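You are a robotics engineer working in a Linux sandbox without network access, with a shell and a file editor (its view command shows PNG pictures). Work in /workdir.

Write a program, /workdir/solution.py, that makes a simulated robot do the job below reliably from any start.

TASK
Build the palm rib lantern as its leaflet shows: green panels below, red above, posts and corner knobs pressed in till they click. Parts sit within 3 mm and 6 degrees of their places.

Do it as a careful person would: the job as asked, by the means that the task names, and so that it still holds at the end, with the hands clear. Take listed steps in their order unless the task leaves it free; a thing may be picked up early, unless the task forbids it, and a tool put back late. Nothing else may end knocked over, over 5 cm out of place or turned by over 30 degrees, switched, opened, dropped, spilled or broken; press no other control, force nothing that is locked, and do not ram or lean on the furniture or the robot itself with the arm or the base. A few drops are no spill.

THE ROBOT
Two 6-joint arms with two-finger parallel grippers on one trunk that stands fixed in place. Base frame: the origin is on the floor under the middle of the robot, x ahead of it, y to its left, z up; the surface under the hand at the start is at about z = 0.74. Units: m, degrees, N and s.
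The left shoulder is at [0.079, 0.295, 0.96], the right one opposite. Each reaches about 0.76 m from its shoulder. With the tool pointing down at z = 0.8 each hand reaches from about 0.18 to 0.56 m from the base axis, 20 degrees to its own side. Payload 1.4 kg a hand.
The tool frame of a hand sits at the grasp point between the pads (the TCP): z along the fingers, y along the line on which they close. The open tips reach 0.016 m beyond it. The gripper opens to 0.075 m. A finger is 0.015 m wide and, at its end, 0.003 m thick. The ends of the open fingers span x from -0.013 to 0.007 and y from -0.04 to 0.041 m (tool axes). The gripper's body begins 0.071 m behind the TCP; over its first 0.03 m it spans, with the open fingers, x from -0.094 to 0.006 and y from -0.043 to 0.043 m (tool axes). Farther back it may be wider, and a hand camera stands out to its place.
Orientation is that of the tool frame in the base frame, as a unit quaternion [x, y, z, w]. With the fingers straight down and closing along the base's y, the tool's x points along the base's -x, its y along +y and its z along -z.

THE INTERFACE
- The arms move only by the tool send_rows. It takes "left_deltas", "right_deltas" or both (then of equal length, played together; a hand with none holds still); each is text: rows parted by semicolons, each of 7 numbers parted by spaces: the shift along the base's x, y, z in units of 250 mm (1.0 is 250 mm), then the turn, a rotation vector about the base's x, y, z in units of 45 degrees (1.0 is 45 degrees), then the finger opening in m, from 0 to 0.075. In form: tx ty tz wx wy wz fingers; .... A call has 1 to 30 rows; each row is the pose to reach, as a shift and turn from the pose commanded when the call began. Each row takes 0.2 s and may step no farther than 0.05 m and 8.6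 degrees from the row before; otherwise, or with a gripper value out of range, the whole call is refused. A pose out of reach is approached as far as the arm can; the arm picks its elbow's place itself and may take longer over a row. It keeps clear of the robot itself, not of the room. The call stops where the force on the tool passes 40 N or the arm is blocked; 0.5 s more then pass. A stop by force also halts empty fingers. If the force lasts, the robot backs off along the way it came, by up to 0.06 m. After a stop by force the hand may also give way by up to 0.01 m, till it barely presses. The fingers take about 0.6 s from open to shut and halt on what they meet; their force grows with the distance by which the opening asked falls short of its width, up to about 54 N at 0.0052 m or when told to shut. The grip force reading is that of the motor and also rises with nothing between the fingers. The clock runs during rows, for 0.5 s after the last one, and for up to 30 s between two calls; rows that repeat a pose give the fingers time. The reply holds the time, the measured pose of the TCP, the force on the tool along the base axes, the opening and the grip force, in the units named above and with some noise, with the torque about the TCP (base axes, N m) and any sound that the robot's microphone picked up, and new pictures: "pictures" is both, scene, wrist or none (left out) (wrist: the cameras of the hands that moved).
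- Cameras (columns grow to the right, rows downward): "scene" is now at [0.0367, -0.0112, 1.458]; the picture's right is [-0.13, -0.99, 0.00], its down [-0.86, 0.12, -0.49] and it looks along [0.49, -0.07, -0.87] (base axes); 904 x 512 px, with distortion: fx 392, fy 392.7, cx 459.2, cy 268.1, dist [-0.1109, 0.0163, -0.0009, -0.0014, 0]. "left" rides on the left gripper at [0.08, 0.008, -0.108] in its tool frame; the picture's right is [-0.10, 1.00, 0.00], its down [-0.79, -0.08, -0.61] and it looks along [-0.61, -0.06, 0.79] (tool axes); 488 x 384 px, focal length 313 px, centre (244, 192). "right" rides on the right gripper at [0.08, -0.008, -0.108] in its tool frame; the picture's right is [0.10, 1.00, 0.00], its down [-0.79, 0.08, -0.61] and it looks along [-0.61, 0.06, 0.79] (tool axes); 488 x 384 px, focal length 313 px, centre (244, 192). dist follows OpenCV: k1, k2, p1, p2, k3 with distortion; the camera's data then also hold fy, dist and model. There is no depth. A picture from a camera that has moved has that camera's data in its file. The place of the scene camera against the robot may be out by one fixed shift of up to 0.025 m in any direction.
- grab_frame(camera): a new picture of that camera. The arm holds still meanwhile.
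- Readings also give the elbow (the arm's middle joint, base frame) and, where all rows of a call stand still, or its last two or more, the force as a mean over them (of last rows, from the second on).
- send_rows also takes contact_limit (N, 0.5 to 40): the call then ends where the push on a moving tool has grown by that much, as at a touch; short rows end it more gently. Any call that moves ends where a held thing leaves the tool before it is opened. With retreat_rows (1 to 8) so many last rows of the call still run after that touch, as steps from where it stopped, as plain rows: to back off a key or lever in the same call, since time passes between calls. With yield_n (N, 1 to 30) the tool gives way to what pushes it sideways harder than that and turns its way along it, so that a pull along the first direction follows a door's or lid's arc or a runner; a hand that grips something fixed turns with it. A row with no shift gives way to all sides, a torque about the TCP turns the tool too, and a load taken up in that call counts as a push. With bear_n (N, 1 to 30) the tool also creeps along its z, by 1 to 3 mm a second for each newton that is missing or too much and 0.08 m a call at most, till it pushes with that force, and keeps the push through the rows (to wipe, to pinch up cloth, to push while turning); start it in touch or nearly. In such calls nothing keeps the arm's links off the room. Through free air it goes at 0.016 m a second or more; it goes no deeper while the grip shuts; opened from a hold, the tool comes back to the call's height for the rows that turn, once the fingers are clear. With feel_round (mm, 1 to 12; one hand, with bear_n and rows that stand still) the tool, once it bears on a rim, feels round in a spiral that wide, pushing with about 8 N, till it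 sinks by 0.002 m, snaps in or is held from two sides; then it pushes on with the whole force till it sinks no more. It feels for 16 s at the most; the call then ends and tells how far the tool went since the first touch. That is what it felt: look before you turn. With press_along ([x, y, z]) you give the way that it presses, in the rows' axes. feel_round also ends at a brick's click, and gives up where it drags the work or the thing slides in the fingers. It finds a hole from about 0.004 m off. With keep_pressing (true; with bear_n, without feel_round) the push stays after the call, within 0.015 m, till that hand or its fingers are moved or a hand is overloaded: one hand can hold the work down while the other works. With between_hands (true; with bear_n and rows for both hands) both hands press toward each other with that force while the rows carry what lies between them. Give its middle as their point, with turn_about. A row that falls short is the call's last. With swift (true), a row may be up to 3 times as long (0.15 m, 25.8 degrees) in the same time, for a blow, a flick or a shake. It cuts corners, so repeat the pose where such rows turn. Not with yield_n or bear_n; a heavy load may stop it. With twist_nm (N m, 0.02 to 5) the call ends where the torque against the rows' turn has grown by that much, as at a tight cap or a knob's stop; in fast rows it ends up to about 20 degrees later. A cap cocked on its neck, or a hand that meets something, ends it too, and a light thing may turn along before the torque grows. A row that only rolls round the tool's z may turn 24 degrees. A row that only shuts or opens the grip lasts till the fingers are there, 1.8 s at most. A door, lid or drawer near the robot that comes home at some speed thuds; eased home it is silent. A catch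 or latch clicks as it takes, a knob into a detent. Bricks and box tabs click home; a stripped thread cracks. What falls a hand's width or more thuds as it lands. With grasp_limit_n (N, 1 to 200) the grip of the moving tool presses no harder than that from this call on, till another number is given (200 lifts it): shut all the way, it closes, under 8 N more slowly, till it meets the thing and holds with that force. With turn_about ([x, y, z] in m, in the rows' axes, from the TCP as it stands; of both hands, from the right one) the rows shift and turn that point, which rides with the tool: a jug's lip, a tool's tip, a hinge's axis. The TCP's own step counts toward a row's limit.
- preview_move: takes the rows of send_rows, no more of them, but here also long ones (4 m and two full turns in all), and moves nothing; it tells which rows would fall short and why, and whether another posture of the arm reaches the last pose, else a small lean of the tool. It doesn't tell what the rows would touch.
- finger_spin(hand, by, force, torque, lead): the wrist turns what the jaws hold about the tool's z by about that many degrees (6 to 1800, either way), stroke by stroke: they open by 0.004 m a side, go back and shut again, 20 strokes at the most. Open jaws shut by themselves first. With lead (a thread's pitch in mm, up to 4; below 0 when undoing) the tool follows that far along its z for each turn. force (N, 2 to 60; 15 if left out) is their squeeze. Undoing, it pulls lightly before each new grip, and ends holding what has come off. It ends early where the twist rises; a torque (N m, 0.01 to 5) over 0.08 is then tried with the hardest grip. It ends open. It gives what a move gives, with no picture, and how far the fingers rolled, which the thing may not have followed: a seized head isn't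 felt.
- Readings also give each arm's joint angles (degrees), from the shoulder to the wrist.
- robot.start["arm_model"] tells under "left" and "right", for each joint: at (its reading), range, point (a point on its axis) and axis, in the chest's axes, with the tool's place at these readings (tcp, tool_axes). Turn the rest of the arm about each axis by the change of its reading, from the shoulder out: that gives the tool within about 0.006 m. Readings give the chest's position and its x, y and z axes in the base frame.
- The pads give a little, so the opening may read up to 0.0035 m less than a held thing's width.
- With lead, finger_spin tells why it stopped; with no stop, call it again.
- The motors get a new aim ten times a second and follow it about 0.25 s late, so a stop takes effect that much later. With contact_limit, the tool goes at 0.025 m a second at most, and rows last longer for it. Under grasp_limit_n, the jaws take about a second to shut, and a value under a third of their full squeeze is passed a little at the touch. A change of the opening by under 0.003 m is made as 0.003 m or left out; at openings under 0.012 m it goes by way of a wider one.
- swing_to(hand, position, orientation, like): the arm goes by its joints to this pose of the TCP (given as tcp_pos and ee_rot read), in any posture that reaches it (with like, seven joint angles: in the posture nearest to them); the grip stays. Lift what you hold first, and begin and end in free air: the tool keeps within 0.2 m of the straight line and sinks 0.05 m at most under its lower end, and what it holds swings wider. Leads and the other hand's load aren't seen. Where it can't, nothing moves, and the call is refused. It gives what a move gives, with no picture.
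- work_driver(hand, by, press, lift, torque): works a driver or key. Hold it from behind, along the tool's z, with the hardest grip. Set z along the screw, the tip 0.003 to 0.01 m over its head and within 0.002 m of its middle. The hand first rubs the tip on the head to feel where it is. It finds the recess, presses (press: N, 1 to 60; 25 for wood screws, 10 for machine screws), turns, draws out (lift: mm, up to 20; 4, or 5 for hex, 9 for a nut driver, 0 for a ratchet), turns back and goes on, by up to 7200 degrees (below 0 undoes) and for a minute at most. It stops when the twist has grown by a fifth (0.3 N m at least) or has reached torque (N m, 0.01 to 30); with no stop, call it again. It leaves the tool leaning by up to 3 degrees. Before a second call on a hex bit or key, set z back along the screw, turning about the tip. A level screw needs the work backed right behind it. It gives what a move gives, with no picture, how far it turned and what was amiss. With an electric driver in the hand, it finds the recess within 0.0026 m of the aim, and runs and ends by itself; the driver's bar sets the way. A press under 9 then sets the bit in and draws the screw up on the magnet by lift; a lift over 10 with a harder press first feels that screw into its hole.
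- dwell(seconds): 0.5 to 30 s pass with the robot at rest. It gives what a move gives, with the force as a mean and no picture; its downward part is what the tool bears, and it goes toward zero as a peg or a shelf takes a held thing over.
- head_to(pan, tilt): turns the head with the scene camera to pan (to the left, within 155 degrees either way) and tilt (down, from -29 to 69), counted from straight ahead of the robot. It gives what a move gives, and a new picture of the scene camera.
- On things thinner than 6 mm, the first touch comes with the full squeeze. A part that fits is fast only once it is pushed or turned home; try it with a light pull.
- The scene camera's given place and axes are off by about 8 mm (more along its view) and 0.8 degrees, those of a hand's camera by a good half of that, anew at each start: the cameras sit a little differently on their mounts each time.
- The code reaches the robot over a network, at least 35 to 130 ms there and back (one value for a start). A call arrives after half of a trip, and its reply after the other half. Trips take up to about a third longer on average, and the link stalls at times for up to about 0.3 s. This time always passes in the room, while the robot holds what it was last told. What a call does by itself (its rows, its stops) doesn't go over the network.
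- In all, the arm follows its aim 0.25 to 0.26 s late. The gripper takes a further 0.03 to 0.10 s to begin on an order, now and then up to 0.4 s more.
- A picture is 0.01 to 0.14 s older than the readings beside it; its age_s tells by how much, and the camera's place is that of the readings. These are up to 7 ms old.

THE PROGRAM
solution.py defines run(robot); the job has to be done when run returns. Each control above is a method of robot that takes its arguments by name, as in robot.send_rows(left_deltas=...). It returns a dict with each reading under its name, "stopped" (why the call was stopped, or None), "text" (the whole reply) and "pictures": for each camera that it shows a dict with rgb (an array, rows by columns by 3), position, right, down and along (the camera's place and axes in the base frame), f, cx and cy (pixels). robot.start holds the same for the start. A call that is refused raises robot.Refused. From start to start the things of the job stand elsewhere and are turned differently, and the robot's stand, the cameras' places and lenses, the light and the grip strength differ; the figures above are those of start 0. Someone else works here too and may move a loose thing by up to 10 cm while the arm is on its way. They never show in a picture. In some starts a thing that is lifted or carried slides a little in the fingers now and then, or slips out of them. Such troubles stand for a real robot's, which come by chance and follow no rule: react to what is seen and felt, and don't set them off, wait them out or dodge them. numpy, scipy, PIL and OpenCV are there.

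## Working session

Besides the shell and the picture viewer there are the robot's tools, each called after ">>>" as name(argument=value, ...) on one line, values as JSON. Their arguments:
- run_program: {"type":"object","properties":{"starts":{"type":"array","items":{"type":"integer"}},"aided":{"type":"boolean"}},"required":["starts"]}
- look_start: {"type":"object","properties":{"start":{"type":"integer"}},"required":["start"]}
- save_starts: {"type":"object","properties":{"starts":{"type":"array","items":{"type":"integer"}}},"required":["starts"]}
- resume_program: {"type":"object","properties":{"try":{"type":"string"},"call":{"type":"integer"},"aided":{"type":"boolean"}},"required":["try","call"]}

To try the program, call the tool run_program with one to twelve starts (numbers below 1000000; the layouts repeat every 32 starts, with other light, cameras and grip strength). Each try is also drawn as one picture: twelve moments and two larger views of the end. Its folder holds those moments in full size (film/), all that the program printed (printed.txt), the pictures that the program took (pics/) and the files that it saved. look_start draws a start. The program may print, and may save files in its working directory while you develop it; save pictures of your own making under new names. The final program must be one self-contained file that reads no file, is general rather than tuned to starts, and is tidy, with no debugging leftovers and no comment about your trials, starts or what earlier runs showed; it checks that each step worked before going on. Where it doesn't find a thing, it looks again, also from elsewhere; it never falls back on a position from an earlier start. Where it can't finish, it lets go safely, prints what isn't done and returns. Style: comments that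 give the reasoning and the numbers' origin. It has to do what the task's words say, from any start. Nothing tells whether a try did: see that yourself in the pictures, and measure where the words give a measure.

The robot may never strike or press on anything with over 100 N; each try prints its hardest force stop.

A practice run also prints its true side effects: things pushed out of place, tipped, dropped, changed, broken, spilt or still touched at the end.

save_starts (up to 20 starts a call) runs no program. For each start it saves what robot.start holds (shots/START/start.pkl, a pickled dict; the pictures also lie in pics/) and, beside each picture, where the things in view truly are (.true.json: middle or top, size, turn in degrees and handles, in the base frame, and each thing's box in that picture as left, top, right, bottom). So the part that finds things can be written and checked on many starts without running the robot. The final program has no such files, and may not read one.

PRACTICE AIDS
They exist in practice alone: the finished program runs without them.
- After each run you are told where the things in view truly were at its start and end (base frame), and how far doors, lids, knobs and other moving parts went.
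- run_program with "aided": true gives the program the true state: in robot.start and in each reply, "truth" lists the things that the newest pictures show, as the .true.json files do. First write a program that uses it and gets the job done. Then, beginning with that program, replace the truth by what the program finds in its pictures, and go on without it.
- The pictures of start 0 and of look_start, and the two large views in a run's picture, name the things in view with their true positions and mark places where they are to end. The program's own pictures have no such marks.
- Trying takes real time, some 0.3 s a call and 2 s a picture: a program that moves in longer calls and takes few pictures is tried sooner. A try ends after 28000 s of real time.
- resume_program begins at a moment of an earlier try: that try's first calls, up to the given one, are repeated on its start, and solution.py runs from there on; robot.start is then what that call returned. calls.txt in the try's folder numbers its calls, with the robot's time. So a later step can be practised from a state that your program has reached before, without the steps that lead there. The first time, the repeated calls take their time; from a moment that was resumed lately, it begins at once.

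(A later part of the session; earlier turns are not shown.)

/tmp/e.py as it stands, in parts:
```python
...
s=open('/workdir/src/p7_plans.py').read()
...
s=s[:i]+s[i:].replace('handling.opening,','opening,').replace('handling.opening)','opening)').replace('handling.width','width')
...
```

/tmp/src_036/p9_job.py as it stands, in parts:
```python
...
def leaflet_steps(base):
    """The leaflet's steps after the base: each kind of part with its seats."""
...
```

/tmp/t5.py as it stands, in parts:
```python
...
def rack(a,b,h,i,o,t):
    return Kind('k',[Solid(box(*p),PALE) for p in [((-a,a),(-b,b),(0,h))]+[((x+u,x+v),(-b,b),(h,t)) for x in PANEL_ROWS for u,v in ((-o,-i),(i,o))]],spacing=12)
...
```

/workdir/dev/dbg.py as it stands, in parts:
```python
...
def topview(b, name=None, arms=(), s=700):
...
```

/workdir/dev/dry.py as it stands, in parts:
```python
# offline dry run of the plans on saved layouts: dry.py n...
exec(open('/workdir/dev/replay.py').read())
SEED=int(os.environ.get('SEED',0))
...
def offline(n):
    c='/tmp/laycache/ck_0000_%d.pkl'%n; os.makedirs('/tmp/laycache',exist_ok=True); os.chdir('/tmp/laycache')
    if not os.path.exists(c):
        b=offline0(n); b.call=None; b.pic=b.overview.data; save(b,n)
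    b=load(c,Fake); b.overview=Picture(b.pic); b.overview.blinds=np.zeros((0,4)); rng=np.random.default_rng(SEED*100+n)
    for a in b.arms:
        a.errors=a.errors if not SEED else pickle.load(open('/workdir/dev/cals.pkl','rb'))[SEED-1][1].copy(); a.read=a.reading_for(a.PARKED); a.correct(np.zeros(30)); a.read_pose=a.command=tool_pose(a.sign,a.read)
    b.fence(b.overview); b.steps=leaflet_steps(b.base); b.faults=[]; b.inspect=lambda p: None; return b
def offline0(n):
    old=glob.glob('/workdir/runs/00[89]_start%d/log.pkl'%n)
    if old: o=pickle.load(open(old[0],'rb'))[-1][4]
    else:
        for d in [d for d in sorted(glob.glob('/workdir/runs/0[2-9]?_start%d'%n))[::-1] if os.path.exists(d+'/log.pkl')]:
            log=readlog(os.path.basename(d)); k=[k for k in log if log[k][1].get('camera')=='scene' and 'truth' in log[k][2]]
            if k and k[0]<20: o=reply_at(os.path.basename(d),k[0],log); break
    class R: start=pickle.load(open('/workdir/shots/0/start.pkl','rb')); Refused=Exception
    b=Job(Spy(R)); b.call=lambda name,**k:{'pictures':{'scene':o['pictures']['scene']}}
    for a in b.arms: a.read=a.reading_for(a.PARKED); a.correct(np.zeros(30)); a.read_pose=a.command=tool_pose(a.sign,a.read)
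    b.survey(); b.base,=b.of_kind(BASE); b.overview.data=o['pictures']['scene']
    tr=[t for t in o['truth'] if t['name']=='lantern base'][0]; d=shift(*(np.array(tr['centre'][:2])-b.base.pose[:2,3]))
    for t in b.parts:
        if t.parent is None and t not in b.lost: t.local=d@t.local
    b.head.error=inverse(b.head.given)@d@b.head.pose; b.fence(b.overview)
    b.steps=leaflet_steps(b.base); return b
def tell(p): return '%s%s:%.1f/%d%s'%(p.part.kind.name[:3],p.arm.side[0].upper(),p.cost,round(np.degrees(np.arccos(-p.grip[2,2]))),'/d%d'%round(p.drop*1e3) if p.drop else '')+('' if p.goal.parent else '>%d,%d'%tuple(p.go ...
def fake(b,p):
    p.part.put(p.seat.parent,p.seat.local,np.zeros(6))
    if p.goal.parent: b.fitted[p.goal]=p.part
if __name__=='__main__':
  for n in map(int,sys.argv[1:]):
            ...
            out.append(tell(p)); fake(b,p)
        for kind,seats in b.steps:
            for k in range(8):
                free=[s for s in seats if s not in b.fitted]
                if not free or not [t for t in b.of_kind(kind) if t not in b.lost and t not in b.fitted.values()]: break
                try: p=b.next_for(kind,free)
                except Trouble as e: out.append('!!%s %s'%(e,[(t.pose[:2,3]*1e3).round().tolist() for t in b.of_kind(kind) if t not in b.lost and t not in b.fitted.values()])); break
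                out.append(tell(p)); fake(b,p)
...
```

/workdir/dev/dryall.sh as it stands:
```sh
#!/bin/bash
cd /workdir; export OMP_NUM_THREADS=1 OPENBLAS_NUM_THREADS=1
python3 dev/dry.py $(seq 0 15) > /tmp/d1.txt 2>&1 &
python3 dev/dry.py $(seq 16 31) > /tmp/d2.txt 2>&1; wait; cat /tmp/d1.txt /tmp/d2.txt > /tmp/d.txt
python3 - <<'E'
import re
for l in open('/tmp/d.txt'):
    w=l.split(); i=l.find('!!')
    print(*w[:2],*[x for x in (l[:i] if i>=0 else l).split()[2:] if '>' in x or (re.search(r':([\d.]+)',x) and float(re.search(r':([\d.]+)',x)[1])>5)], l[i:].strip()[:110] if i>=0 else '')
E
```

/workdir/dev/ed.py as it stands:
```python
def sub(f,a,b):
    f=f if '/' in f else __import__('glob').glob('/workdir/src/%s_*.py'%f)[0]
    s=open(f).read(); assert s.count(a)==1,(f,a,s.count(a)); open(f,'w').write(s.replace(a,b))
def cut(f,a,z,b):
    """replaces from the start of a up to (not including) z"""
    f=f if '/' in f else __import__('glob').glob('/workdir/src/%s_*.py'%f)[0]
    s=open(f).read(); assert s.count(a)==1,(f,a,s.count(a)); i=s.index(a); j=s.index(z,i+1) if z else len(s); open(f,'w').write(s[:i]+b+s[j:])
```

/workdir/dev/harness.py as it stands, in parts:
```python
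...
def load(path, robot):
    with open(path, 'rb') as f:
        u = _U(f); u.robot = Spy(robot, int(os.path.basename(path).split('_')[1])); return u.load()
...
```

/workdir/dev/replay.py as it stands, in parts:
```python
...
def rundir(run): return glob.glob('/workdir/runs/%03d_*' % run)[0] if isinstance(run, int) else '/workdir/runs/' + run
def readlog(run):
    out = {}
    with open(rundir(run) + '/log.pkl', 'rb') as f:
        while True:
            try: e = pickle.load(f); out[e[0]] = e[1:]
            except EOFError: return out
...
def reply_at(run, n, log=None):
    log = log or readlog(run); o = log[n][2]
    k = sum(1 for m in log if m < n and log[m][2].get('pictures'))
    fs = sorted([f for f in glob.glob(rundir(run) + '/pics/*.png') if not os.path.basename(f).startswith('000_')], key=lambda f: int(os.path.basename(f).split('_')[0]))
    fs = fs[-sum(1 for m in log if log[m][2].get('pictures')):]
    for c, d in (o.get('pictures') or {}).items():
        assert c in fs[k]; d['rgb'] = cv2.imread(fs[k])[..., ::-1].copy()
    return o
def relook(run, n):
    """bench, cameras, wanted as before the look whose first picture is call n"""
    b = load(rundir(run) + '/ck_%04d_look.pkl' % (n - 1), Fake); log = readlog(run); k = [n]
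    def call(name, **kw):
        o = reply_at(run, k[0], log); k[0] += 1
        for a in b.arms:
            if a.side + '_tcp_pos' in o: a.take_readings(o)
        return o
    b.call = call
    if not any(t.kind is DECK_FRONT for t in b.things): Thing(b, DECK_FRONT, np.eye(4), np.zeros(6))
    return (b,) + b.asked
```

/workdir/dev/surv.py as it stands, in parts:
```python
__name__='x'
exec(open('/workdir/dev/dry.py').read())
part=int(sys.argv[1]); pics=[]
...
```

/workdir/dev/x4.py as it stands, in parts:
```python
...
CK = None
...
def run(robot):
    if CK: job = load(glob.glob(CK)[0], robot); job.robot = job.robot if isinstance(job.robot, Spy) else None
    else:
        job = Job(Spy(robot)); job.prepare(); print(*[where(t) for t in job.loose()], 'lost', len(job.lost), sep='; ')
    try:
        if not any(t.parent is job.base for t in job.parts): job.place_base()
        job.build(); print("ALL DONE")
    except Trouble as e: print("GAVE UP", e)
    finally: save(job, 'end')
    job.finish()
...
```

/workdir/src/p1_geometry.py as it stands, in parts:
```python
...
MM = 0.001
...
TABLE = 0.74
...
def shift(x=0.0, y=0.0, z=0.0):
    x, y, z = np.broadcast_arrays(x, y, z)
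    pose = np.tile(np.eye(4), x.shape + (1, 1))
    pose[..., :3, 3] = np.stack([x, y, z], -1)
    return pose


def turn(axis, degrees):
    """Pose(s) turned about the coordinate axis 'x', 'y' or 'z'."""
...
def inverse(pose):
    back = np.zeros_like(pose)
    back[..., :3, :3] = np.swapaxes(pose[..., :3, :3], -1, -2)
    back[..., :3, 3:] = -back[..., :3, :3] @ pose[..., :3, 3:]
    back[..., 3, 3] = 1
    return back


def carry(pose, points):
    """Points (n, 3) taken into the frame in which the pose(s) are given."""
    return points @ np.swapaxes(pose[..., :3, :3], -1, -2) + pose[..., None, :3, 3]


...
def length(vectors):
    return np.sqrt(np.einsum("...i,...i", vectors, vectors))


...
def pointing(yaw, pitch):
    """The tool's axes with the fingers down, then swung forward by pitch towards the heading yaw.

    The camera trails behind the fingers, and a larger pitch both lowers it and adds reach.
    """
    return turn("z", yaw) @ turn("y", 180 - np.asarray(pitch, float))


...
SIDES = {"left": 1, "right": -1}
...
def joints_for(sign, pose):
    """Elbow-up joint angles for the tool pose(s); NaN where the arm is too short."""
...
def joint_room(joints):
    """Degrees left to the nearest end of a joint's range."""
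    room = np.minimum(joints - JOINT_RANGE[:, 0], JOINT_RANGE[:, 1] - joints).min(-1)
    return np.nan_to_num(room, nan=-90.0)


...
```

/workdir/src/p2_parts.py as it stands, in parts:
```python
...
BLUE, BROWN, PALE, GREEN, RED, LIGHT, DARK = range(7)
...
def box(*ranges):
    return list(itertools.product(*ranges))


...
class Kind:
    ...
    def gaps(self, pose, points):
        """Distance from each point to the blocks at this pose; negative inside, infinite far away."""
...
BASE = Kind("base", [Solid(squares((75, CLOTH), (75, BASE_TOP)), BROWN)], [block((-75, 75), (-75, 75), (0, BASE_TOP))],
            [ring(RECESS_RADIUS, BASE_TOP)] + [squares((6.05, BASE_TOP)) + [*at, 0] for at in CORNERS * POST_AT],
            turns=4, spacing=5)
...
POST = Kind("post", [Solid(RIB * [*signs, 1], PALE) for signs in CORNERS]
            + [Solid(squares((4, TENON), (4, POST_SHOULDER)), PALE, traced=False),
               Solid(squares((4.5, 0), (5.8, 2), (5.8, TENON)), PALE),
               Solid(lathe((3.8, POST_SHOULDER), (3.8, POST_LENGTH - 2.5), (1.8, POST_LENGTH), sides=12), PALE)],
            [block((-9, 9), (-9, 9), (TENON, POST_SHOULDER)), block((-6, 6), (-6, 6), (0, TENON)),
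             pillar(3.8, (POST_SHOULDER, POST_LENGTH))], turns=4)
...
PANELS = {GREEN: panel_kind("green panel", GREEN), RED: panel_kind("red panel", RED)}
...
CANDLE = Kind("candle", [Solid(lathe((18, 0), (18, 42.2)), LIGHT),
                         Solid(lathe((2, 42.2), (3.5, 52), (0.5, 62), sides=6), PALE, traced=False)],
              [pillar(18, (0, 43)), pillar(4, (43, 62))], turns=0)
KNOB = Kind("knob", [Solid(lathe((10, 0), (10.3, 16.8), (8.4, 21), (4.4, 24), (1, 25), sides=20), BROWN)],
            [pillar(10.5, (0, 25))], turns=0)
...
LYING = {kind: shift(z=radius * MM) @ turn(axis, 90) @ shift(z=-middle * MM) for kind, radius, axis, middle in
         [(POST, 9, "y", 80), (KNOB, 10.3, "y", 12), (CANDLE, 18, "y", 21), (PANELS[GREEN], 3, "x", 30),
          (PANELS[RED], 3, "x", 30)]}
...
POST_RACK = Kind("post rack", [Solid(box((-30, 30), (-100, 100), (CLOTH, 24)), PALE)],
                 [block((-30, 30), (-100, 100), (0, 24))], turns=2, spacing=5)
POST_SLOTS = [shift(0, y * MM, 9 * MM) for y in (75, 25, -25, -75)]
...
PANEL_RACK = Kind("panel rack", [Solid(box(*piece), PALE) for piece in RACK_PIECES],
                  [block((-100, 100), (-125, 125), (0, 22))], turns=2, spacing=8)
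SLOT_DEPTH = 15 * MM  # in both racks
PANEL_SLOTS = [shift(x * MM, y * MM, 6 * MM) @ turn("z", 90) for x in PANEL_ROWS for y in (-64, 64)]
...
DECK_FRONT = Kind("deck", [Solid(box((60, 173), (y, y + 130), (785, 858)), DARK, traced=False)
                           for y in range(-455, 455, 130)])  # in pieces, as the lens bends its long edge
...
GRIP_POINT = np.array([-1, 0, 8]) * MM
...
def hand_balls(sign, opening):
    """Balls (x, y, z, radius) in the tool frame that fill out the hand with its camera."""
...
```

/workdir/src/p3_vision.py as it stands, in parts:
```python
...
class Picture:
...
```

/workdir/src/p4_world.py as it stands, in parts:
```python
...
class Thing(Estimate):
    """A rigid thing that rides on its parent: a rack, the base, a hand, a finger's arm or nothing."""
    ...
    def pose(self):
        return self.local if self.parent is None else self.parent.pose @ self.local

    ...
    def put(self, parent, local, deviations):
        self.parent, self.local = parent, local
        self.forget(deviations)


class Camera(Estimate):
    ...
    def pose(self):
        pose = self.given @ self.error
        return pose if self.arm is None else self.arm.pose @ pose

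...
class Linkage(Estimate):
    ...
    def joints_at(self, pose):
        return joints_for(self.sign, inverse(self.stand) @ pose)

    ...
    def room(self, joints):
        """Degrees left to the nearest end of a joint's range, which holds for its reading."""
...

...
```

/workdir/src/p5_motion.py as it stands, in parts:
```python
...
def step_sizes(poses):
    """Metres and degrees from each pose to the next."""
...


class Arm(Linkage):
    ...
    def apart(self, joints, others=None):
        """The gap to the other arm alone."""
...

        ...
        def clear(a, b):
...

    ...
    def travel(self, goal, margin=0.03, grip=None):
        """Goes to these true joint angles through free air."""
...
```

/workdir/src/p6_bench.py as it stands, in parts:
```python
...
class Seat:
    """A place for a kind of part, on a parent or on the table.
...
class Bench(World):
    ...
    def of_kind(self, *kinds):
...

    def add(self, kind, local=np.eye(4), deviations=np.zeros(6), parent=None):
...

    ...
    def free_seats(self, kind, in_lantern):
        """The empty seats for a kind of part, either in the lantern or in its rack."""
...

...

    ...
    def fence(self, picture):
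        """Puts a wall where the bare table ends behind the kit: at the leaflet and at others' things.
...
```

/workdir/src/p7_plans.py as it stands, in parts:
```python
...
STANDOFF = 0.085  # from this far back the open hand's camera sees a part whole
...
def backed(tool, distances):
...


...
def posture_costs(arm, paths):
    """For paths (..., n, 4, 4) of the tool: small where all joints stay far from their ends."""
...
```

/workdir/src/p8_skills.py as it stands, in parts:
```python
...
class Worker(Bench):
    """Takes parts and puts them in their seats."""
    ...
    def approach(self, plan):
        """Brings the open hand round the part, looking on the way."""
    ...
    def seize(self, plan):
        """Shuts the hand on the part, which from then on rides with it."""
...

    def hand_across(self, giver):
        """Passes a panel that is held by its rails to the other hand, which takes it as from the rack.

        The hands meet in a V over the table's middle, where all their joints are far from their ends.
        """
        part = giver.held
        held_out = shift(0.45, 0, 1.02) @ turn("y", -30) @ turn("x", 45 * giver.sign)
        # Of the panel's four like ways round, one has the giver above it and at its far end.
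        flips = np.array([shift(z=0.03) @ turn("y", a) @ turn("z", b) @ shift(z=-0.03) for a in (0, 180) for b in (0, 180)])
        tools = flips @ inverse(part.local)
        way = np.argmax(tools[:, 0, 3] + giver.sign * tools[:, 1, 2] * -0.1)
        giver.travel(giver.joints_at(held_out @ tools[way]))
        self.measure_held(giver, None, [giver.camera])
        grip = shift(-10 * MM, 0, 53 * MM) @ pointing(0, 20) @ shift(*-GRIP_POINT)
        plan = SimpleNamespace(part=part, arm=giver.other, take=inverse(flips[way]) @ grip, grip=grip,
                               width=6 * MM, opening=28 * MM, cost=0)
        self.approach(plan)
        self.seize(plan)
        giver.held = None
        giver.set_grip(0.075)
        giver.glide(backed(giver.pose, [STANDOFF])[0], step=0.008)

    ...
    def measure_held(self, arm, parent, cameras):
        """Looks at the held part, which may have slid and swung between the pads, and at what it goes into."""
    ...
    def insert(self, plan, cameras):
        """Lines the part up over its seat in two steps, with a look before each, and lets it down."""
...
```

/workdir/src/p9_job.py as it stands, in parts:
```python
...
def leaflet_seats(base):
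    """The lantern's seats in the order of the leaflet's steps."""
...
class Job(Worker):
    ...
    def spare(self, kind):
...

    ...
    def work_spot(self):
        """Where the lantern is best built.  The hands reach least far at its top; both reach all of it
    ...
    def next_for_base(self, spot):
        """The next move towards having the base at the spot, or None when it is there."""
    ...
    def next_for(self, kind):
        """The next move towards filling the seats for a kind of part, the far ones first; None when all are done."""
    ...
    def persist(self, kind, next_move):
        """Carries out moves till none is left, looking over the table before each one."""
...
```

```bash
cd /workdir; cat >> dev/harness.py <<'E'
def patch(b):
    """brings a checkpoint of an older build up to date"""
    if not hasattr(b, 'seats'):
        b.seats = leaflet_seats(b.base); b.steps = list(dict.fromkeys(s.kind for s in b.seats))
        for r in b.of_kind(PANEL_RACK): b.seats += [Seat(k, r, s, SLOT_DEPTH) for s in PANEL_SLOTS for k in PANELS.values()]
        for r in b.of_kind(POST_RACK): b.seats += [Seat(POST, r, s, SLOT_DEPTH) for s in POST_SLOTS]
    for k, v in dict(dropped=set(), unclicked={}, fetched=[], searched=0, faults=[], empty_places=[]).items():
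        if not hasattr(b, k) or type(getattr(b, k)) != type(v) and k != 'searched': setattr(b, k, v)
    for a in b.arms: a.stops = getattr(a, 'stops', [])
    if not any(t.kind is DECK_FRONT for t in b.things): Thing(b, DECK_FRONT, np.eye(4), np.zeros(6))
    return b
E
python3 - <<'E'
exec(open('/workdir/dev/ed.py').read())
d='/workdir/dev/dry.py'
sub(d,"b=load(c,Fake); b.overview","b=patch(load(c,Fake)); b.overview")
sub(d,"b.fence(b.overview); b.steps=leaflet_steps(b.base); b.faults=[]","b.fence(b.overview); b.faults=[]")
sub(d,"    b.steps=leaflet_steps(b.base); return b","    return b")
sub(d,"+('' if p.goal.parent else '>%d,%d'%tuple(p.goal.pose[:2,3]*1e3))","+('' if p.seat.parent and p.seat.parent.kind is BASE else '>%d,%d'%tuple(p.seat.pose[:2,3]*1e3))")
sub(d,"    if p.goal.parent: b.fitted[p.goal]=p.part\n","")
cut(d,"        for kind,seats in b.steps:","                except Trouble as e: out.append('!!%s %s'","""        for kind in b.steps:
            for k in range(10):
                if not b.free_seats(kind,True) or not [t for t in b.spare(kind) if t not in b.lost]: break
                try: p=b.next_for(kind)
""")
sub(d,"for t in b.of_kind(kind) if t not in b.lost and t not in b.fitted.values()]","for t in b.spare(kind) if t not in b.lost]")
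x='/workdir/dev/x4.py'
sub(x,"job = load(glob.glob(CK)[0], robot);","job = patch(load(glob.glob(CK)[0], robot));")
sub('/workdir/dev/replay.py',"b = load(rundir(run) + '/ck_%04d_look.pkl' % (n - 1), Fake);","b = patch(load(rundir(run) + '/ck_%04d_look.pkl' % (n - 1), Fake));")
E
cat dev/load.py; export OMP_NUM_THREADS=1 OPENBLAS_NUM_THREADS=1; time python3 dev/dry.py 0 1
```

```text
import glob,pickle,time,sys
for _f in sorted(glob.glob('/workdir/src/p*.py'))+['/workdir/dev/dbg.py']:
    exec(compile(open(_f).read(),_f,'exec'))
0 5s rooR:0.2/10>500,-540 basL:0.2/10>340,0 cupL:0.1/10 canL:0.0/10 posR:0.6/20 posR:0.5/20 posR:0.2/15 posR:1.0/20 greL:1.7/25/d8 greL:1.5/20/d8 greL:2.6/25/d8 greL:1.9/25/d8 redL:1.3/25 redL:1.2/20 redL:1.6/25 redL:2.5/20 topR:1.0/5 knoL:0.4/15 knoR:0.1/15 knoL:0.1/10 knoR:2.6/35 rooR:0.3/15
1 5s rooR:0.0/10>480,-560 knoL:0.0/10>300,160 basL:0.3/10>340,0 cupL:2.5/35/d3 canL:0.7/20 posR:0.6/20 posR:0.5/20 posR:0.2/15 posR:0.2/15 greL:1.9/25/d8 greL:1.4/20/d8 greL:2.1/25/d8 greL:2.3/20/d8 redL:1.4/25 redL:0.9/20 redL:1.7/25 redL:2.2/20 topR:1.1/5 knoL:0.2/10 knoR:0.2/15 knoR:1.3/25/d3 knoR:1.7/30 rooR:0.3/15
real	0m10.583s
user	0m9.906s
sys	0m0.645s
```

```bash
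cd /workdir; cp /tmp/d.txt /tmp/d_old.txt; time dev/dryall.sh
```

```text
0 5s rooR:0.2/10>500,-540 basL:0.2/10>340,0 
1 5s rooR:0.0/10>480,-560 knoL:0.0/10>300,160 basL:0.3/10>340,0 
2 5s knoR:0.0/10>380,-379 basL:0.4/15>360,0 knoR:6.6/50>440,-299 
3 8s rooR:0.1/10>540,-319 canL:0.0/10>340,300 knoL:0.0/10>340,380 knoR:0.0/10>320,-359 basL:0.2/10>350,0 
4 6s rooR:0.0/15>380,-540 knoR:0.0/10>320,-159 knoR:0.0/10>460,-119 knoL:0.0/10>380,220 basL:0.3/15>350,0 
5 8s rooR:0.0/10>440,-560 basL:0.3/10>340,15 knoR:4.4/15>260,-299 
6 11s rooR:0.2/10>420,-560 canL:0.0/10>300,300 cupR:0.0/10>300,120 basR:0.4/15>320,-45 
7 4s basR:0.3/10>340,-30 
8 5s knoL:0.0/10>300,160 basL:0.3/10>350,0 canR:6.1/40>380,-500 knoR:5.2/45>340,240 
9 4s rooR:0.1/10>380,-459 basL:0.4/10>310,-15 
10 6s rooR:0.1/10>380,-459 knoL:0.0/10>340,220 basL:0.1/10>340,30 knoR:9.0/52>500,-279 
11 5s rooR:0.1/10>500,-459 basL:0.4/10>340,-30 
12 5s knoR:0.1/10>440,-540 basR:0.3/10>360,-30 !!no candle can be reached [[641.0, 93.0]] posR:0.4/15 posR:0.1/15 posR:0.2/15 posR:0.2/15 greL:2.7/25/d8 greL
13 6s rooR:0.2/10>500,-379 knoL:0.1/10>320,160 knoR:0.0/10>380,-480 knoR:0.0/10>320,-359 knoR:0.1/10>320,-439 basL:0.2/10>340,0 
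14 12s knoR:0.0/10>460,-399 cupL:3.0/10>380,520 knoR:0.5/20>540,-419 basL:0.2/10>320,45 
15 7s basL:0.3/10>340,-30 
16 8s canR:0.0/10>380,-379 knoL:0.0/10>340,380 knoR:0.0/10>480,-79 basL:0.2/10>350,0 cupL:5.6/45>320,-159 knoR:14.2/53>440,-379 
17 6s rooR:0.1/10>540,-359 basL:0.2/10>340,0 
18 13s basR:0.3/10>340,-15 
19 9s rooR:0.0/10>380,-480 knoR:0.1/10>340,-379 basL:0.3/10>360,15 
20 10s canR:0.0/10>380,-299 knoL:0.2/10>440,400 basR:0.4/10>360,-30 
21 6s rooR:0.1/10>360,-359 cupR:0.0/10>380,-480 basL:0.2/10>310,45 
22 7s rooR:0.1/10>500,-459 knoL:0.0/10>320,440 basL:0.3/10>340,0 
23 9s cupR:0.0/10>440,-419 basL:0.2/10>340,0 
24 6s rooL:0.1/10>320,560 basL:0.2/10>340,30 
25 28s rooR:0.1/10>480,-439 basL:0.2/10>360,0 knoR:11.3/51>380,-459 
26 8s knoL:0.1/10>320,560 knoR:0.0/10>420,-379 basL:0.3/10>310,30 cupL:9.0/10>520,440 
27 7s rooR:0.0/10>440,-480 knoR:3.9/40>540,-419 basL:0.2/10>340,-30 
28 6s rooR:0.1/10>420,-560 cupL:0.0/10>340,300 knoL:1.7/30>340,-219 knoL:0.0/15>380,200 basL:0.2/15>350,15 
29 11s basL:0.3/10>360,45 rooR:2.0/5>440,-419 
30 5s rooR:0.0/10>480,-520 basL:0.2/10>330,0 
31 13s cupL:0.0/10>380,500 basR:0.3/10>350,45 
real	2m34.215s
user	4m8.136s
sys	0m7.780s
```

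```bash
cd /workdir; grep '^12 ' /tmp/d_old.txt | cut -c1-400; grep '==' runs/036_start12/dev.txt | head -8; grep '==' runs/036_start33/dev.txt | tail -8; tail -30 runs/036_start33/dev.txt | cut -c1-220; ls runs/036_start33/*step* | tail -12
```

```text
12 7s knoR:0.1/10>440,-540 basR:0.3/10>360,-30 cupL:1.2/25/d3 !!no candle can be reached [[641.0, 93.0]] posR:0.4/15 posR:0.1/15 posR:0.2/15 posR:0.2/15 greL:2.7/25/d8 greL:1.1/20/d8 greL:3.9/30/d24 greL:1.4/20/d8 redR:1.0/25 redL:0.8/20 redL:2.8/30 redL:1.0/20 topR:0.9/5 knoR:0.4/20 knoR:0.2/10 knoR:0.1/10 knoR:0.1/10 rooR:0.2/15
== #40 t=136 real=214 wait=95 cpu=38 knob right cost 0.1 pitch 10 drop 0 from 246,-116 to 380,-219
== #59 t=177 real=250 wait=128 cpu=40 candle left cost 0.6 pitch 5 drop 0 from 221,-46 to 380,400
== #79 t=221 real=293 wait=165 cpu=46 base right cost 0.3 pitch 10 drop 0 from 391,-50 to 350,-60
== #96 t=258 real=322 wait=193 cpu=47 cup left cost 1.0 pitch 25 drop 3 from 565,48 to 358,-56
== #122 t=320 real=377 wait=242 cpu=52 candle left cost 0.0 pitch 10 drop 0 from 378,399 to 358,-56
== #154 t=401 real=445 wait=308 cpu=55 post right cost 0.1 pitch 15 drop 0 from 502,-241 to 416,-114
== #186 t=496 real=543 wait=404 cpu=57 post right cost 0.2 pitch 15 drop 0 from 501,-291 to 416,1
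== #220 t=593 real=649 wait=504 cpu=62 post right cost 0.2 pitch 15 drop 0 from 500,-341 to 300,-114
== #259 t=730 real=827 wait=695 cpu=50 post right cost 0.4 pitch 20 drop 0 from 557,-276 to 288,61
== #294 t=833 real=969 wait=835 cpu=53 green panel left cost 1.8 pitch 25 drop 8 from 430,246 to 405,5
== #330 t=957 real=1135 wait=994 cpu=60 green panel left cost 2.0 pitch 25 drop 8 from 480,248 to 347,-53
== #368 t=1084 real=1307 wait=1157 cpu=67 green panel left cost 1.3 pitch 20 drop 8 from 377,373 to 346,62
== #402 t=1194 real=1433 wait=1277 cpu=73 green panel left cost 1.7 pitch 20 drop 8 from 527,376 to 289,3
== #425 t=1260 real=1503 wait=1332 cpu=88 green panel left cost 0.6 pitch 20 drop 8 from 451,237 to 289,3
== #479 t=1414 real=1643 wait=1437 cpu=118 green panel left cost 2.0 pitch 20 drop 8 from 369,122 to 289,3
== #511 t=1515 real=1764 wait=1528 cpu=147 green panel left cost 1.3 pitch 20 drop 8 from 482,262 to 289,3
  look #464 left
Trouble: the green panel is nowhere to be seen.
  lost: ['green panel']
  look #470 left
  look #472 left
  look #475 left
  look #477 left
  look #479 left
== #479 t=1414 real=1643 wait=1437 cpu=118 green panel left cost 2.0 pitch 20 drop 8 from 369,122 to 289,3
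  look #481 left | green panel [0.05, 0.5, 0.05, 0.44] False
Trouble: the green panel is not where it was.
  lost: ['green panel']
  look #488 left
  look #491 left
  look #493 left
  look #495 left
  look #497 left | green panel [0.68, 0.68] [ 3.2  1.7 -0.2 -0.1 -0.   0.7]
Trouble: no green panel can be reached.
  lost: ['green panel']
  look #501 left
  look #503 left
  look #505 left
  look #507 left
  look #509 left
  look #511 left
== #511 t=1515 real=1764 wait=1528 cpu=147 green panel left cost 1.3 pitch 20 drop 8 from 482,262 to 289,3
  look #514 left | green panel [0.25, 0.22, 0.22, 0.22] False
Trouble: the green panel is not where it was.
GAVE UP no headway with the green panel
Not done: 1 of 4 not put in: green panel; 4 of 4 not put in: red panel; 1 of 1 not put in: top frame; 4 of 4 not put in: knob; 1 of 1 not put in: roof.
runs/036_start33/ck_0225_step.pkl
runs/036_start33/ck_0256_step.pkl
runs/036_start33/ck_0289_step.pkl
runs/036_start33/ck_0293_step.pkl
runs/036_start33/ck_0326_step.pkl
runs/036_start33/ck_0364_step.pkl
runs/036_start33/ck_0399_step.pkl
runs/036_start33/ck_0412_step.pkl
runs/036_start33/ck_0429_step.pkl
runs/036_start33/ck_0466_step.pkl
runs/036_start33/ck_0483_step.pkl
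runs/036_start33/ck_0497_step.pkl
```

```bash
cd /workdir; sed -n 405,416p runs/036_start33/calls.txt | cut -c1-150; ls -d /workdir/runs/036_start33/*/ ; python3 - <<'E'
exec(open('/workdir/dev/replay.py').read())
log=readlog('036_start33'); o=log[411][2]; print({k:v for k,v in o.items() if k not in('text','truth','pictures')})
E
```

```text
405 1200.6 s send_rows
406 1200.7 s grab_frame
407 1202.5 s send_rows
408 1202.6 s grab_frame
409 1209.0 s send_rows
410 1210.4 s send_rows
411 1212.8 s send_rows
412 1219.6 s send_rows
413 1220.3 s swing_to
414 1224.8 s send_rows
415 1224.8 s grab_frame
416 1233.9 s send_rows
/workdir/runs/036_start33/film/
/workdir/runs/036_start33/pics/
{'stopped': None, 't': 1212.8, 'left_tcp_pos': [0.5343, 0.3648, 0.8462], 'left_ee_rot': [0.697, -0.693, -0.121, -0.14], 'left_wrist_force': [-0.2, 0.5, -1.5], 'left_mean force': [-2.35, -0.08, -1.2], 'left_torque': [0.03, -0.03, 0.02], 'left_opening': 0.0049, 'left_finger_force': 59.8, 'left_joint angles': [-5.5, 48.7, 0.0, 64.9, 62.6, 111.1, 84.1], 'left_elbow': [0.2769, 0.3209, 1.1341], 'right_tcp_pos': [0.163, -0.4812, 1.0381], 'right_ee_rot': [0.52, 0.851, -0.027, 0.063], 'right_wrist_force': [-0.3, -1.2, 1.0], 'right_mean force': [0.54, -0.53, 0.39], 'right_torque': [0.0, -0.02, 0.01], 'right_opening': 0.0751, 'right_finger_force': 0.1, 'right_joint angles': [-61.5, -9.9, 0.0, 99.4, 82.7, 89.0, 1.4], 'right_elbow': [0.0479, -0.278, 1.2199], "left joints allow a turn about the tool's z of": [210.0, -30.0], 'chest position': [0.0, -0.0001, 0.9599], 'chest axes': [[1.0, 0.0, 0.0], [0.0, 1.0, 0.0], [0.0, 0.0, 1.0]], 'head pan, tilt': [0.1, 62.0]}
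```

```bash
cd /workdir; cat > dev/kin2.py <<'E'
# kinematic stand-in for the robot, to walk through the program's flow offline; exec this
__name__='x'
exec(open('/workdir/dev/dry.py').read())
class Kin:
    Refused=type('Refused',(Exception,),{})
    def __init__(s,b):
        s.b=b; s.pose={a.side:a.read_pose for a in b.arms}; s.grip={a.side:a.opening for a in b.arms}; s.width={a.side:0 for a in b.arms}; s.n=0; s.heard=''; s.trace=[]
    def reply(s):
        o={'stopped':None,'heard':s.heard}; s.n+=1
        for side,p in s.pose.items():
            j=joints_for(SIDES[side],p)
            o.update({side+'_tcp_pos':p[:3,3],side+'_ee_rot':Rotation.from_matrix(p[:3,:3]).as_quat(),side+'_opening':max(s.grip[side],s.width[side]),side+'_joint angles':np.insert(j,2,0)})
        return o
    def send_rows(s,**k):
        for side in SIDES:
            if side+'_deltas' in k:
                rows=np.array([r.split() for r in k[side+'_deltas'].split(';')],float); p=s.pose[side]
                P=shift(*(p[:3,3]+rows[:,:3]*.25).T); P[:,:3,:3]=Rotation.from_rotvec(rows[:,3:6]*45,degrees=True).as_matrix()@p[:3,:3]
                m,d=step_sizes(np.vstack([p[None],P])); assert m.max()<.05 and d.max()<8.6,(m.max(),d.max())
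                assert joint_room(joints_for(SIDES[side],P)).min()>-6,joints_for(SIDES[side],P)
                s.pose[side]=P[-1]; s.grip[side]=rows[-1,6]; s.trace+=[(side,q) for q in P]
                if s.grip[side]>s.width[side]: s.width[side]=0
        return s.reply()
    def swing_to(s,**k): return s.reply()
    def dwell(s,**k): return s.reply()
_seize=Worker.seize
def _sz(self,plan): self.robot.width[plan.arm.side]=plan.width-.001; _seize(self,plan)
Worker.seize=_sz
def kinify(b):
    b.__dict__.pop('call',None); b.__dict__.pop('inspect',None); b.robot=Kin(b); b.look=lambda c,*w:[True]*len(w); b.overlook=b.park
    for a in b.arms: a.astray=False; a.command=a.read_pose
    return b
_co=Worker.carry_out
TELL=[]
def _c(self,plan): TELL.append(tell(plan)); _co(self,plan)
Worker.carry_out=_c
def advance(b,until):
    """fakes the job up to (not including) the kind"""
    spot=b.work_spot()
    for k in range(8):
        p=b.next_for_base(spot)
        if not p: break
        fake(b,p)
    for kind in b.steps:
        if kind is until: break
        for part,seat in zip([t for t in b.spare(kind)],b.free_seats(kind,True)):
            part.put(b.base,seat.local,np.zeros(6))
            if part in b.lost: b.lost.remove(part); b.things.append(part)
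E
cat > /tmp/t1.py <<'E'
exec(open('/workdir/dev/kin2.py').read())
b=patch(load('/workdir/runs/036_start33/ck_0412_step.pkl',Fake))
log=readlog('036_start33'); b.overview=Picture(reply_at('036_start33',415,log)['pictures']['scene']); b.overview.blinds=np.zeros((0,4))
p,=b.lost; b.lost.clear(); b.things.append(p); p.put(None,shift(.376,.142,TABLE)@turn('z',170)@LYING[p.kind],np.zeros(6))
kinify(b)
_h=Worker.hand_across
def h(self,g):
    _s=Worker.seize
    def s2(self,plan):
        print('giver',g.joints.round(),g.room(g.joints),'taker',plan.arm.joints.round(),plan.arm.room(plan.arm.joints),'apart',g.apart(g.joints[None]))
        A,B=[np.c_[carry(a.pose,hand_balls(a.sign,a.opening)[:,:3]),hand_balls(a.sign,a.opening)[:,3]] for a in self.arms]
        print('hand gap',(length(A[:,None,:3]-B[:,:3])-A[:,None,3]-B[:,3]).min(),'\ngiver in panel\n',inverse(plan.part.pose)@g.pose,'\ntaker\n',inverse(plan.part.pose)@plan.arm.pose)
        _s(self,plan)
    Worker.seize=s2; _h(self,g); Worker.seize=_s
Worker.hand_across=h
b.persist(p.kind,functools.partial(b.next_for,p.kind)); print(TELL)
E
export OMP_NUM_THREADS=1 OPENBLAS_NUM_THREADS=1; time python3 /tmp/t1.py
```

```text
giver [25. 41. 40. 65. 57. 20.] 15.664132119102572 taker [ 25.  -5. 119.   2.  71.  34.] 56.57901216867725 apart [-0.01]
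hand gap 0.02926653453192574 
giver in panel
 [[-0.98  0.   -0.17  0.04]
 [ 0.17  0.   -0.98  0.01]
 [ 0.   -1.    0.    0.03]
 [ 0.    0.    0.    1.  ]] 
taker
 [[-0.94 -0.    0.34 -0.01]
 [ 0.   -1.   -0.   -0.  ]
 [ 0.34 -0.    0.94 -0.  ]
 [ 0.    0.    0.    1.  ]]
Trouble: out of the right arm's reach.
['greR:9.2/90/d16>370,112', 'greL:0.7/20/d8']
real	0m2.304s
user	0m2.225s
sys	0m0.075s
```

```bash
cd /workdir; python3 - <<'E'
exec(open('/workdir/dev/ed.py').read())
cut('p8',"    def hand_across(self, giver):","        self.approach(plan)\n        self.seize(plan)\n        giver.held",'''    def hand_across(self, giver):
        """Passes a panel that is held by its rails to the other hand, which takes it as from the rack.

        The hands meet in a V over the table's middle, higher than all things.
        """
        part, grip = giver.held, shift(-10 * MM, 0, 53 * MM) @ pointing(0, 20) @ shift(*-GRIP_POINT)
        # Of the panel's four like ways round, one has the giver above it and at its far end.
        flips = [shift(z=0.03) @ turn("y", a) @ turn("z", b) @ shift(z=-0.03) for a, b in box((0, 180), (0, 180))]
        tools = flips @ inverse(part.local)
        way = np.argmax(np.sign(tools[:, 0, 3]) - giver.sign * tools[:, 1, 2])
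        x, z, pitch, lean = np.array(box((0.38, 0.42, 0.46), (0.99, 1.02), (15, 30, 45), (35, 45, 55))).T
        places = shift(x, 0, z) @ turn("y", -pitch) @ turn("x", lean * giver.sign)
        costs = [posture_costs(arm, backed(places @ tool, [0, STANDOFF])) for arm, tool in ((giver, tools[way]), (giver.other, grip))]
        giver.travel(giver.joints_at(places[np.argmin(sum(costs))] @ tools[way]))
        self.measure_held(giver, None, [giver.camera])
        plan = SimpleNamespace(part=part, arm=giver.other, take=inverse(flips[way]) @ grip, grip=grip,
                               width=6 * MM, opening=28 * MM, cost=0)
''')
E
export OMP_NUM_THREADS=1 OPENBLAS_NUM_THREADS=1; time python3 /tmp/t1.py
```

```text
giver [33.  9. 89. 34. 67. 21.] 51.4087989350695 taker [ 37. -25. 143. -15.  84.  30.] 31.952652688165045 apart [-0.01]
hand gap 0.029237799199902853 
giver in panel
 [[-0.98  0.   -0.17  0.04]
 [ 0.17  0.   -0.98  0.01]
 [ 0.   -1.    0.    0.03]
 [ 0.    0.    0.    1.  ]] 
taker
 [[-0.94 -0.    0.34 -0.01]
 [ 0.   -1.   -0.   -0.  ]
 [ 0.34 -0.    0.94 -0.  ]
 [ 0.    0.    0.    1.  ]]
['greR:9.2/90/d16>370,112', 'greL:0.8/20/d8']
real	0m2.075s
user	0m2.007s
sys	0m0.068s
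```

```bash
cd /workdir; cat > dev/lying.py <<'E'
# lying.py kind layouts... : can a fallen part be got into its seat (kinematics only)?
exec(open('/workdir/dev/kin2.py').read())
import copy, io, contextlib
KIND={'panel':PANELS[GREEN],'post':POST,'knob':KNOB,'candle':CANDLE}[sys.argv[1]]
N=int(os.environ.get('N',5)); ok=tot=0
for n in map(int,sys.argv[2:]):
    rng=np.random.default_rng(n)
    for k in range(N):
        b=offline(n)
        try: advance(b,KIND)
        except Trouble: break
        for t in b.lost[:]: b.lost.remove(t); b.parts.remove(t)
        parts=b.spare(KIND); seats=b.free_seats(KIND,True)
        if not parts: break
        rng.shuffle(parts)
        for t,s in zip(parts[1:],[seats[i] for i in rng.permutation(len(seats))]): t.put(b.base,s.local,np.zeros(6))
        for s in b.free_seats(KIND,True)[1:]: b.add(KIND,s.local,parent=b.base)
        p=parts[0]; src=p.pose[:3,3]
        for _ in range(500):
            at=src+(b.base.pose[:3,3]-src)*rng.uniform(0,1)+rng.normal(0,.04,3)
            pose=shift(*at[:2],TABLE)@turn('z',rng.uniform(0,360))@LYING[KIND]; cl=carry(pose,KIND.cloud)
            if min(t.kind.gaps(t.pose,cl).min() for t in b.things if t is not p and len(t.kind.blocks))>.002 and cl[:,0].min()>.18: break
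        else: continue
        p.put(None,pose,np.zeros(6)); kinify(b); b.inspect=lambda p:None; TELL.clear(); t0=time.time(); out=io.StringIO()
        try:
            with contextlib.redirect_stdout(out): b.persist(KIND,functools.partial(b.next_for,KIND))
            r='ok'; ok+=1
        except Trouble as e: r='FAIL'
        tot+=1; print(n,k,r,(at[:2]*1e3).round(),'axis %.0f'%(np.degrees(np.arctan2(*pose[1::-1,2]))),*TELL,set(out.getvalue().splitlines()) or '','%.0fs'%(time.time()-t0),flush=True)
        if r=='FAIL': topview(b,'/tmp/fail_%s_%d_%d.png'%(sys.argv[1],n,k))
print(ok,'of',tot)
E
export OMP_NUM_THREADS=1 OPENBLAS_NUM_THREADS=1; (N=3 python3 dev/lying.py panel 0 1 2 3 4 5 6 7 > /tmp/l1.txt 2>&1 & N=3 python3 dev/lying.py post 0 1 2 3 4 5 6 7 > /tmp/l2.txt 2>&1; wait); cut -c1-200 /tmp/l1.txt /tmp/l2.txt
```

```text
0 0 ok [424. 113.] axis -114 greL:4.4/90/d8>436,140 greR:2.1/20/d8  1s
0 1 ok [449. 163.] axis -4 greL:5.5/90/d8>418,165 greR:0.7/20/d8  0s
0 2 ok [435. 149.] axis -52 greL:4.5/90/d8>416,172 greR:0.8/20/d8  0s
1 0 ok [350. 480.] axis 128 greL:4.0/90/d8>368,456 greR:0.7/20/d8  0s
1 1 ok [318. 369.] axis -165 greL:4.9/90/d8>346,376 greR:0.8/20/d8  0s
1 2 ok [436. 113.] axis -116 greL:5.0/90/d8>448,139 greR:1.7/20/d8  1s
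2 0 FAIL [452. 135.] axis 156 {'Trouble: no green panel can be reached.'} 0s
2 1 ok [434. 159.] axis -117 greL:4.1/90/d8>447,185 greR:2.6/20/d8  0s
2 2 ok [455. 165.] axis 91 greL:4.6/90/d8>455,135 greR:0.8/20/d8  0s
3 0 ok [396. 142.] axis 161 greL:5.2/90/d8>424,132 greR:0.8/20/d8  0s
3 1 ok [388. 179.] axis 88 greL:4.1/90/d8>386,148 greR:0.8/20/d8  0s
3 2 ok [482. 100.] axis 164 greL:5.4/90/d8>511,91 greR:0.8/20/d8  1s
4 0 ok [443. 160.] axis -136 greL:4.2/90/d8>464,180 greR:2.0/20/d8  0s
4 1 FAIL [506. 209.] axis -101 {'Trouble: no green panel can be reached.'} 1s
4 2 FAIL [378. 117.] axis 89 {'Trouble: no green panel can be reached.'} 0s
5 0 ok [558. 258.] axis 177 greL:7.4/90>588,257 greR:0.7/20/d8  0s
5 1 FAIL [541. 115.] axis -21 {'Trouble: no green panel can be reached.'} 0s
6 0 FAIL [267. 112.] axis -68 {'Trouble: no green panel can be reached.'} 0s
6 1 ok [501. -13.] axis 14 greR:6.8/90/d8>472,-20 greL:1.8/20/d8  1s
6 2 FAIL [322. 146.] axis -10 {'Trouble: no green panel can be reached.'} 0s
7 0 ok [251. 129.] axis -1 greL:9.7/90/d8>220,129 greR:1.2/20/d8  1s
7 1 FAIL [482.  18.] axis 59 {'Trouble: no green panel can be reached.'} 1s
7 2 FAIL [584. 196.] axis -18 {'Trouble: no green panel can be reached.'} 0s
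15 of 23
0 0 FAIL [455. -52.] axis -127 {'Trouble: no post can be reached.'} 0s
0 1 ok [455. -85.] axis 82 posL:12.6/64>548,-135 posR:0.5/20 posR:0.3/15 posR:0.3/15  1s
0 2 ok [ 470. -160.] axis -96 posR:6.5/42>547,-185 posR:0.4/15 posR:0.3/15 posR:0.3/15  1s
1 0 FAIL [509. -93.] axis 73 {'Trouble: no post can be reached.'} 0s
1 1 ok [496. -16.] axis 73 posL:8.9/64>548,-135 posR:0.5/20 posR:0.3/10 posR:0.3/10  1s
1 2 ok [ 440. -183.] axis 141 posR:14.2/80>547,-185 posR:0.5/20 posL:0.3/10 posL:0.3/10  1s
2 0 ok [ 517. -176.] axis -115 posR:12.8/58>603,-234 posR:1.2/25 posR:0.3/15 posR:0.3/15  1s
2 1 ok [ 529. -163.] axis -107 posR:10.1/64>603,-234 posR:1.5/25 posL:0.3/15 posL:0.3/15  1s
2 2 FAIL [ 552. -108.] axis 92 {'Trouble: no post can be reached.'} 1s
3 0 FAIL [527. -69.] axis 113 {'Trouble: no post can be reached.'} 1s
3 1 ok [479. -16.] axis -65 posR:8.3/80>598,-184 posR:1.7/25 posR:0.3/15 posR:0.3/15  1s
3 2 ok [474. -13.] axis -89 posR:10.6/58>598,-184 posR:1.7/25 posR:0.3/15 posR:0.3/15  1s
4 0 ok [472. -22.] axis -76 posR:8.0/70>597,-186 posR:1.2/25 posR:0.3/15 posR:0.3/15  1s
4 1 FAIL [477. -99.] axis -69 {'Trouble: no post can be reached.'} 1s
4 2 FAIL [532.  73.] axis -11 {'Trouble: no post can be reached.'} 0s
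5 0 ok [ 371. -127.] axis -43 posR:7.4/70>497,-285 posR:0.1/15 posR:0.2/15 posR:0.2/15  1s
5 1 FAIL [ 338. -143.] axis 31 {'Trouble: no post can be reached.'} 0s
5 2 FAIL [423. -88.] axis 39 {'Trouble: no post can be reached.'} 0s
6 0 FAIL [ 386. -155.] axis 50 {'Trouble: no post can be reached.'} 0s
6 1 FAIL [ 369. -215.] axis -168 {'Trouble: no post can be reached.'} 1s
6 2 FAIL [ 376. -138.] axis -2 {'Trouble: no post can be reached.'} 0s
7 0 ok [ 348. -182.] axis -139 posR:8.2/46>496,-386 posR:0.3/15 posL:0.4/15 posL:0.4/15  1s
7 1 ok [ 417. -150.] axis -145 posR:5.1/42>497,-236 posR:0.3/15 posL:0.4/15 posL:0.4/15  1s
7 2 FAIL [ 410. -150.] axis 159 {'Trouble: no post can be reached.'} 1s
12 of 24
```

```bash
cd /workdir; python3 - <<'E'
import cv2,glob,numpy as np
fs=sorted(glob.glob('/tmp/fail_panel_*.png')); ims=[]
for f in fs:
    a=cv2.imread(f)[130:560,130:560].copy(); cv2.putText(a,f[10:],(5,15),0,.5,(0,0,255)); ims.append(a)
while len(ims)%4: ims.append(ims[0]*0)
cv2.imwrite('/tmp/m.png',np.vstack([np.hstack(ims[i:i+4]) for i in range(0,len(ims),4)]))
E
```

```text
(no output)
```

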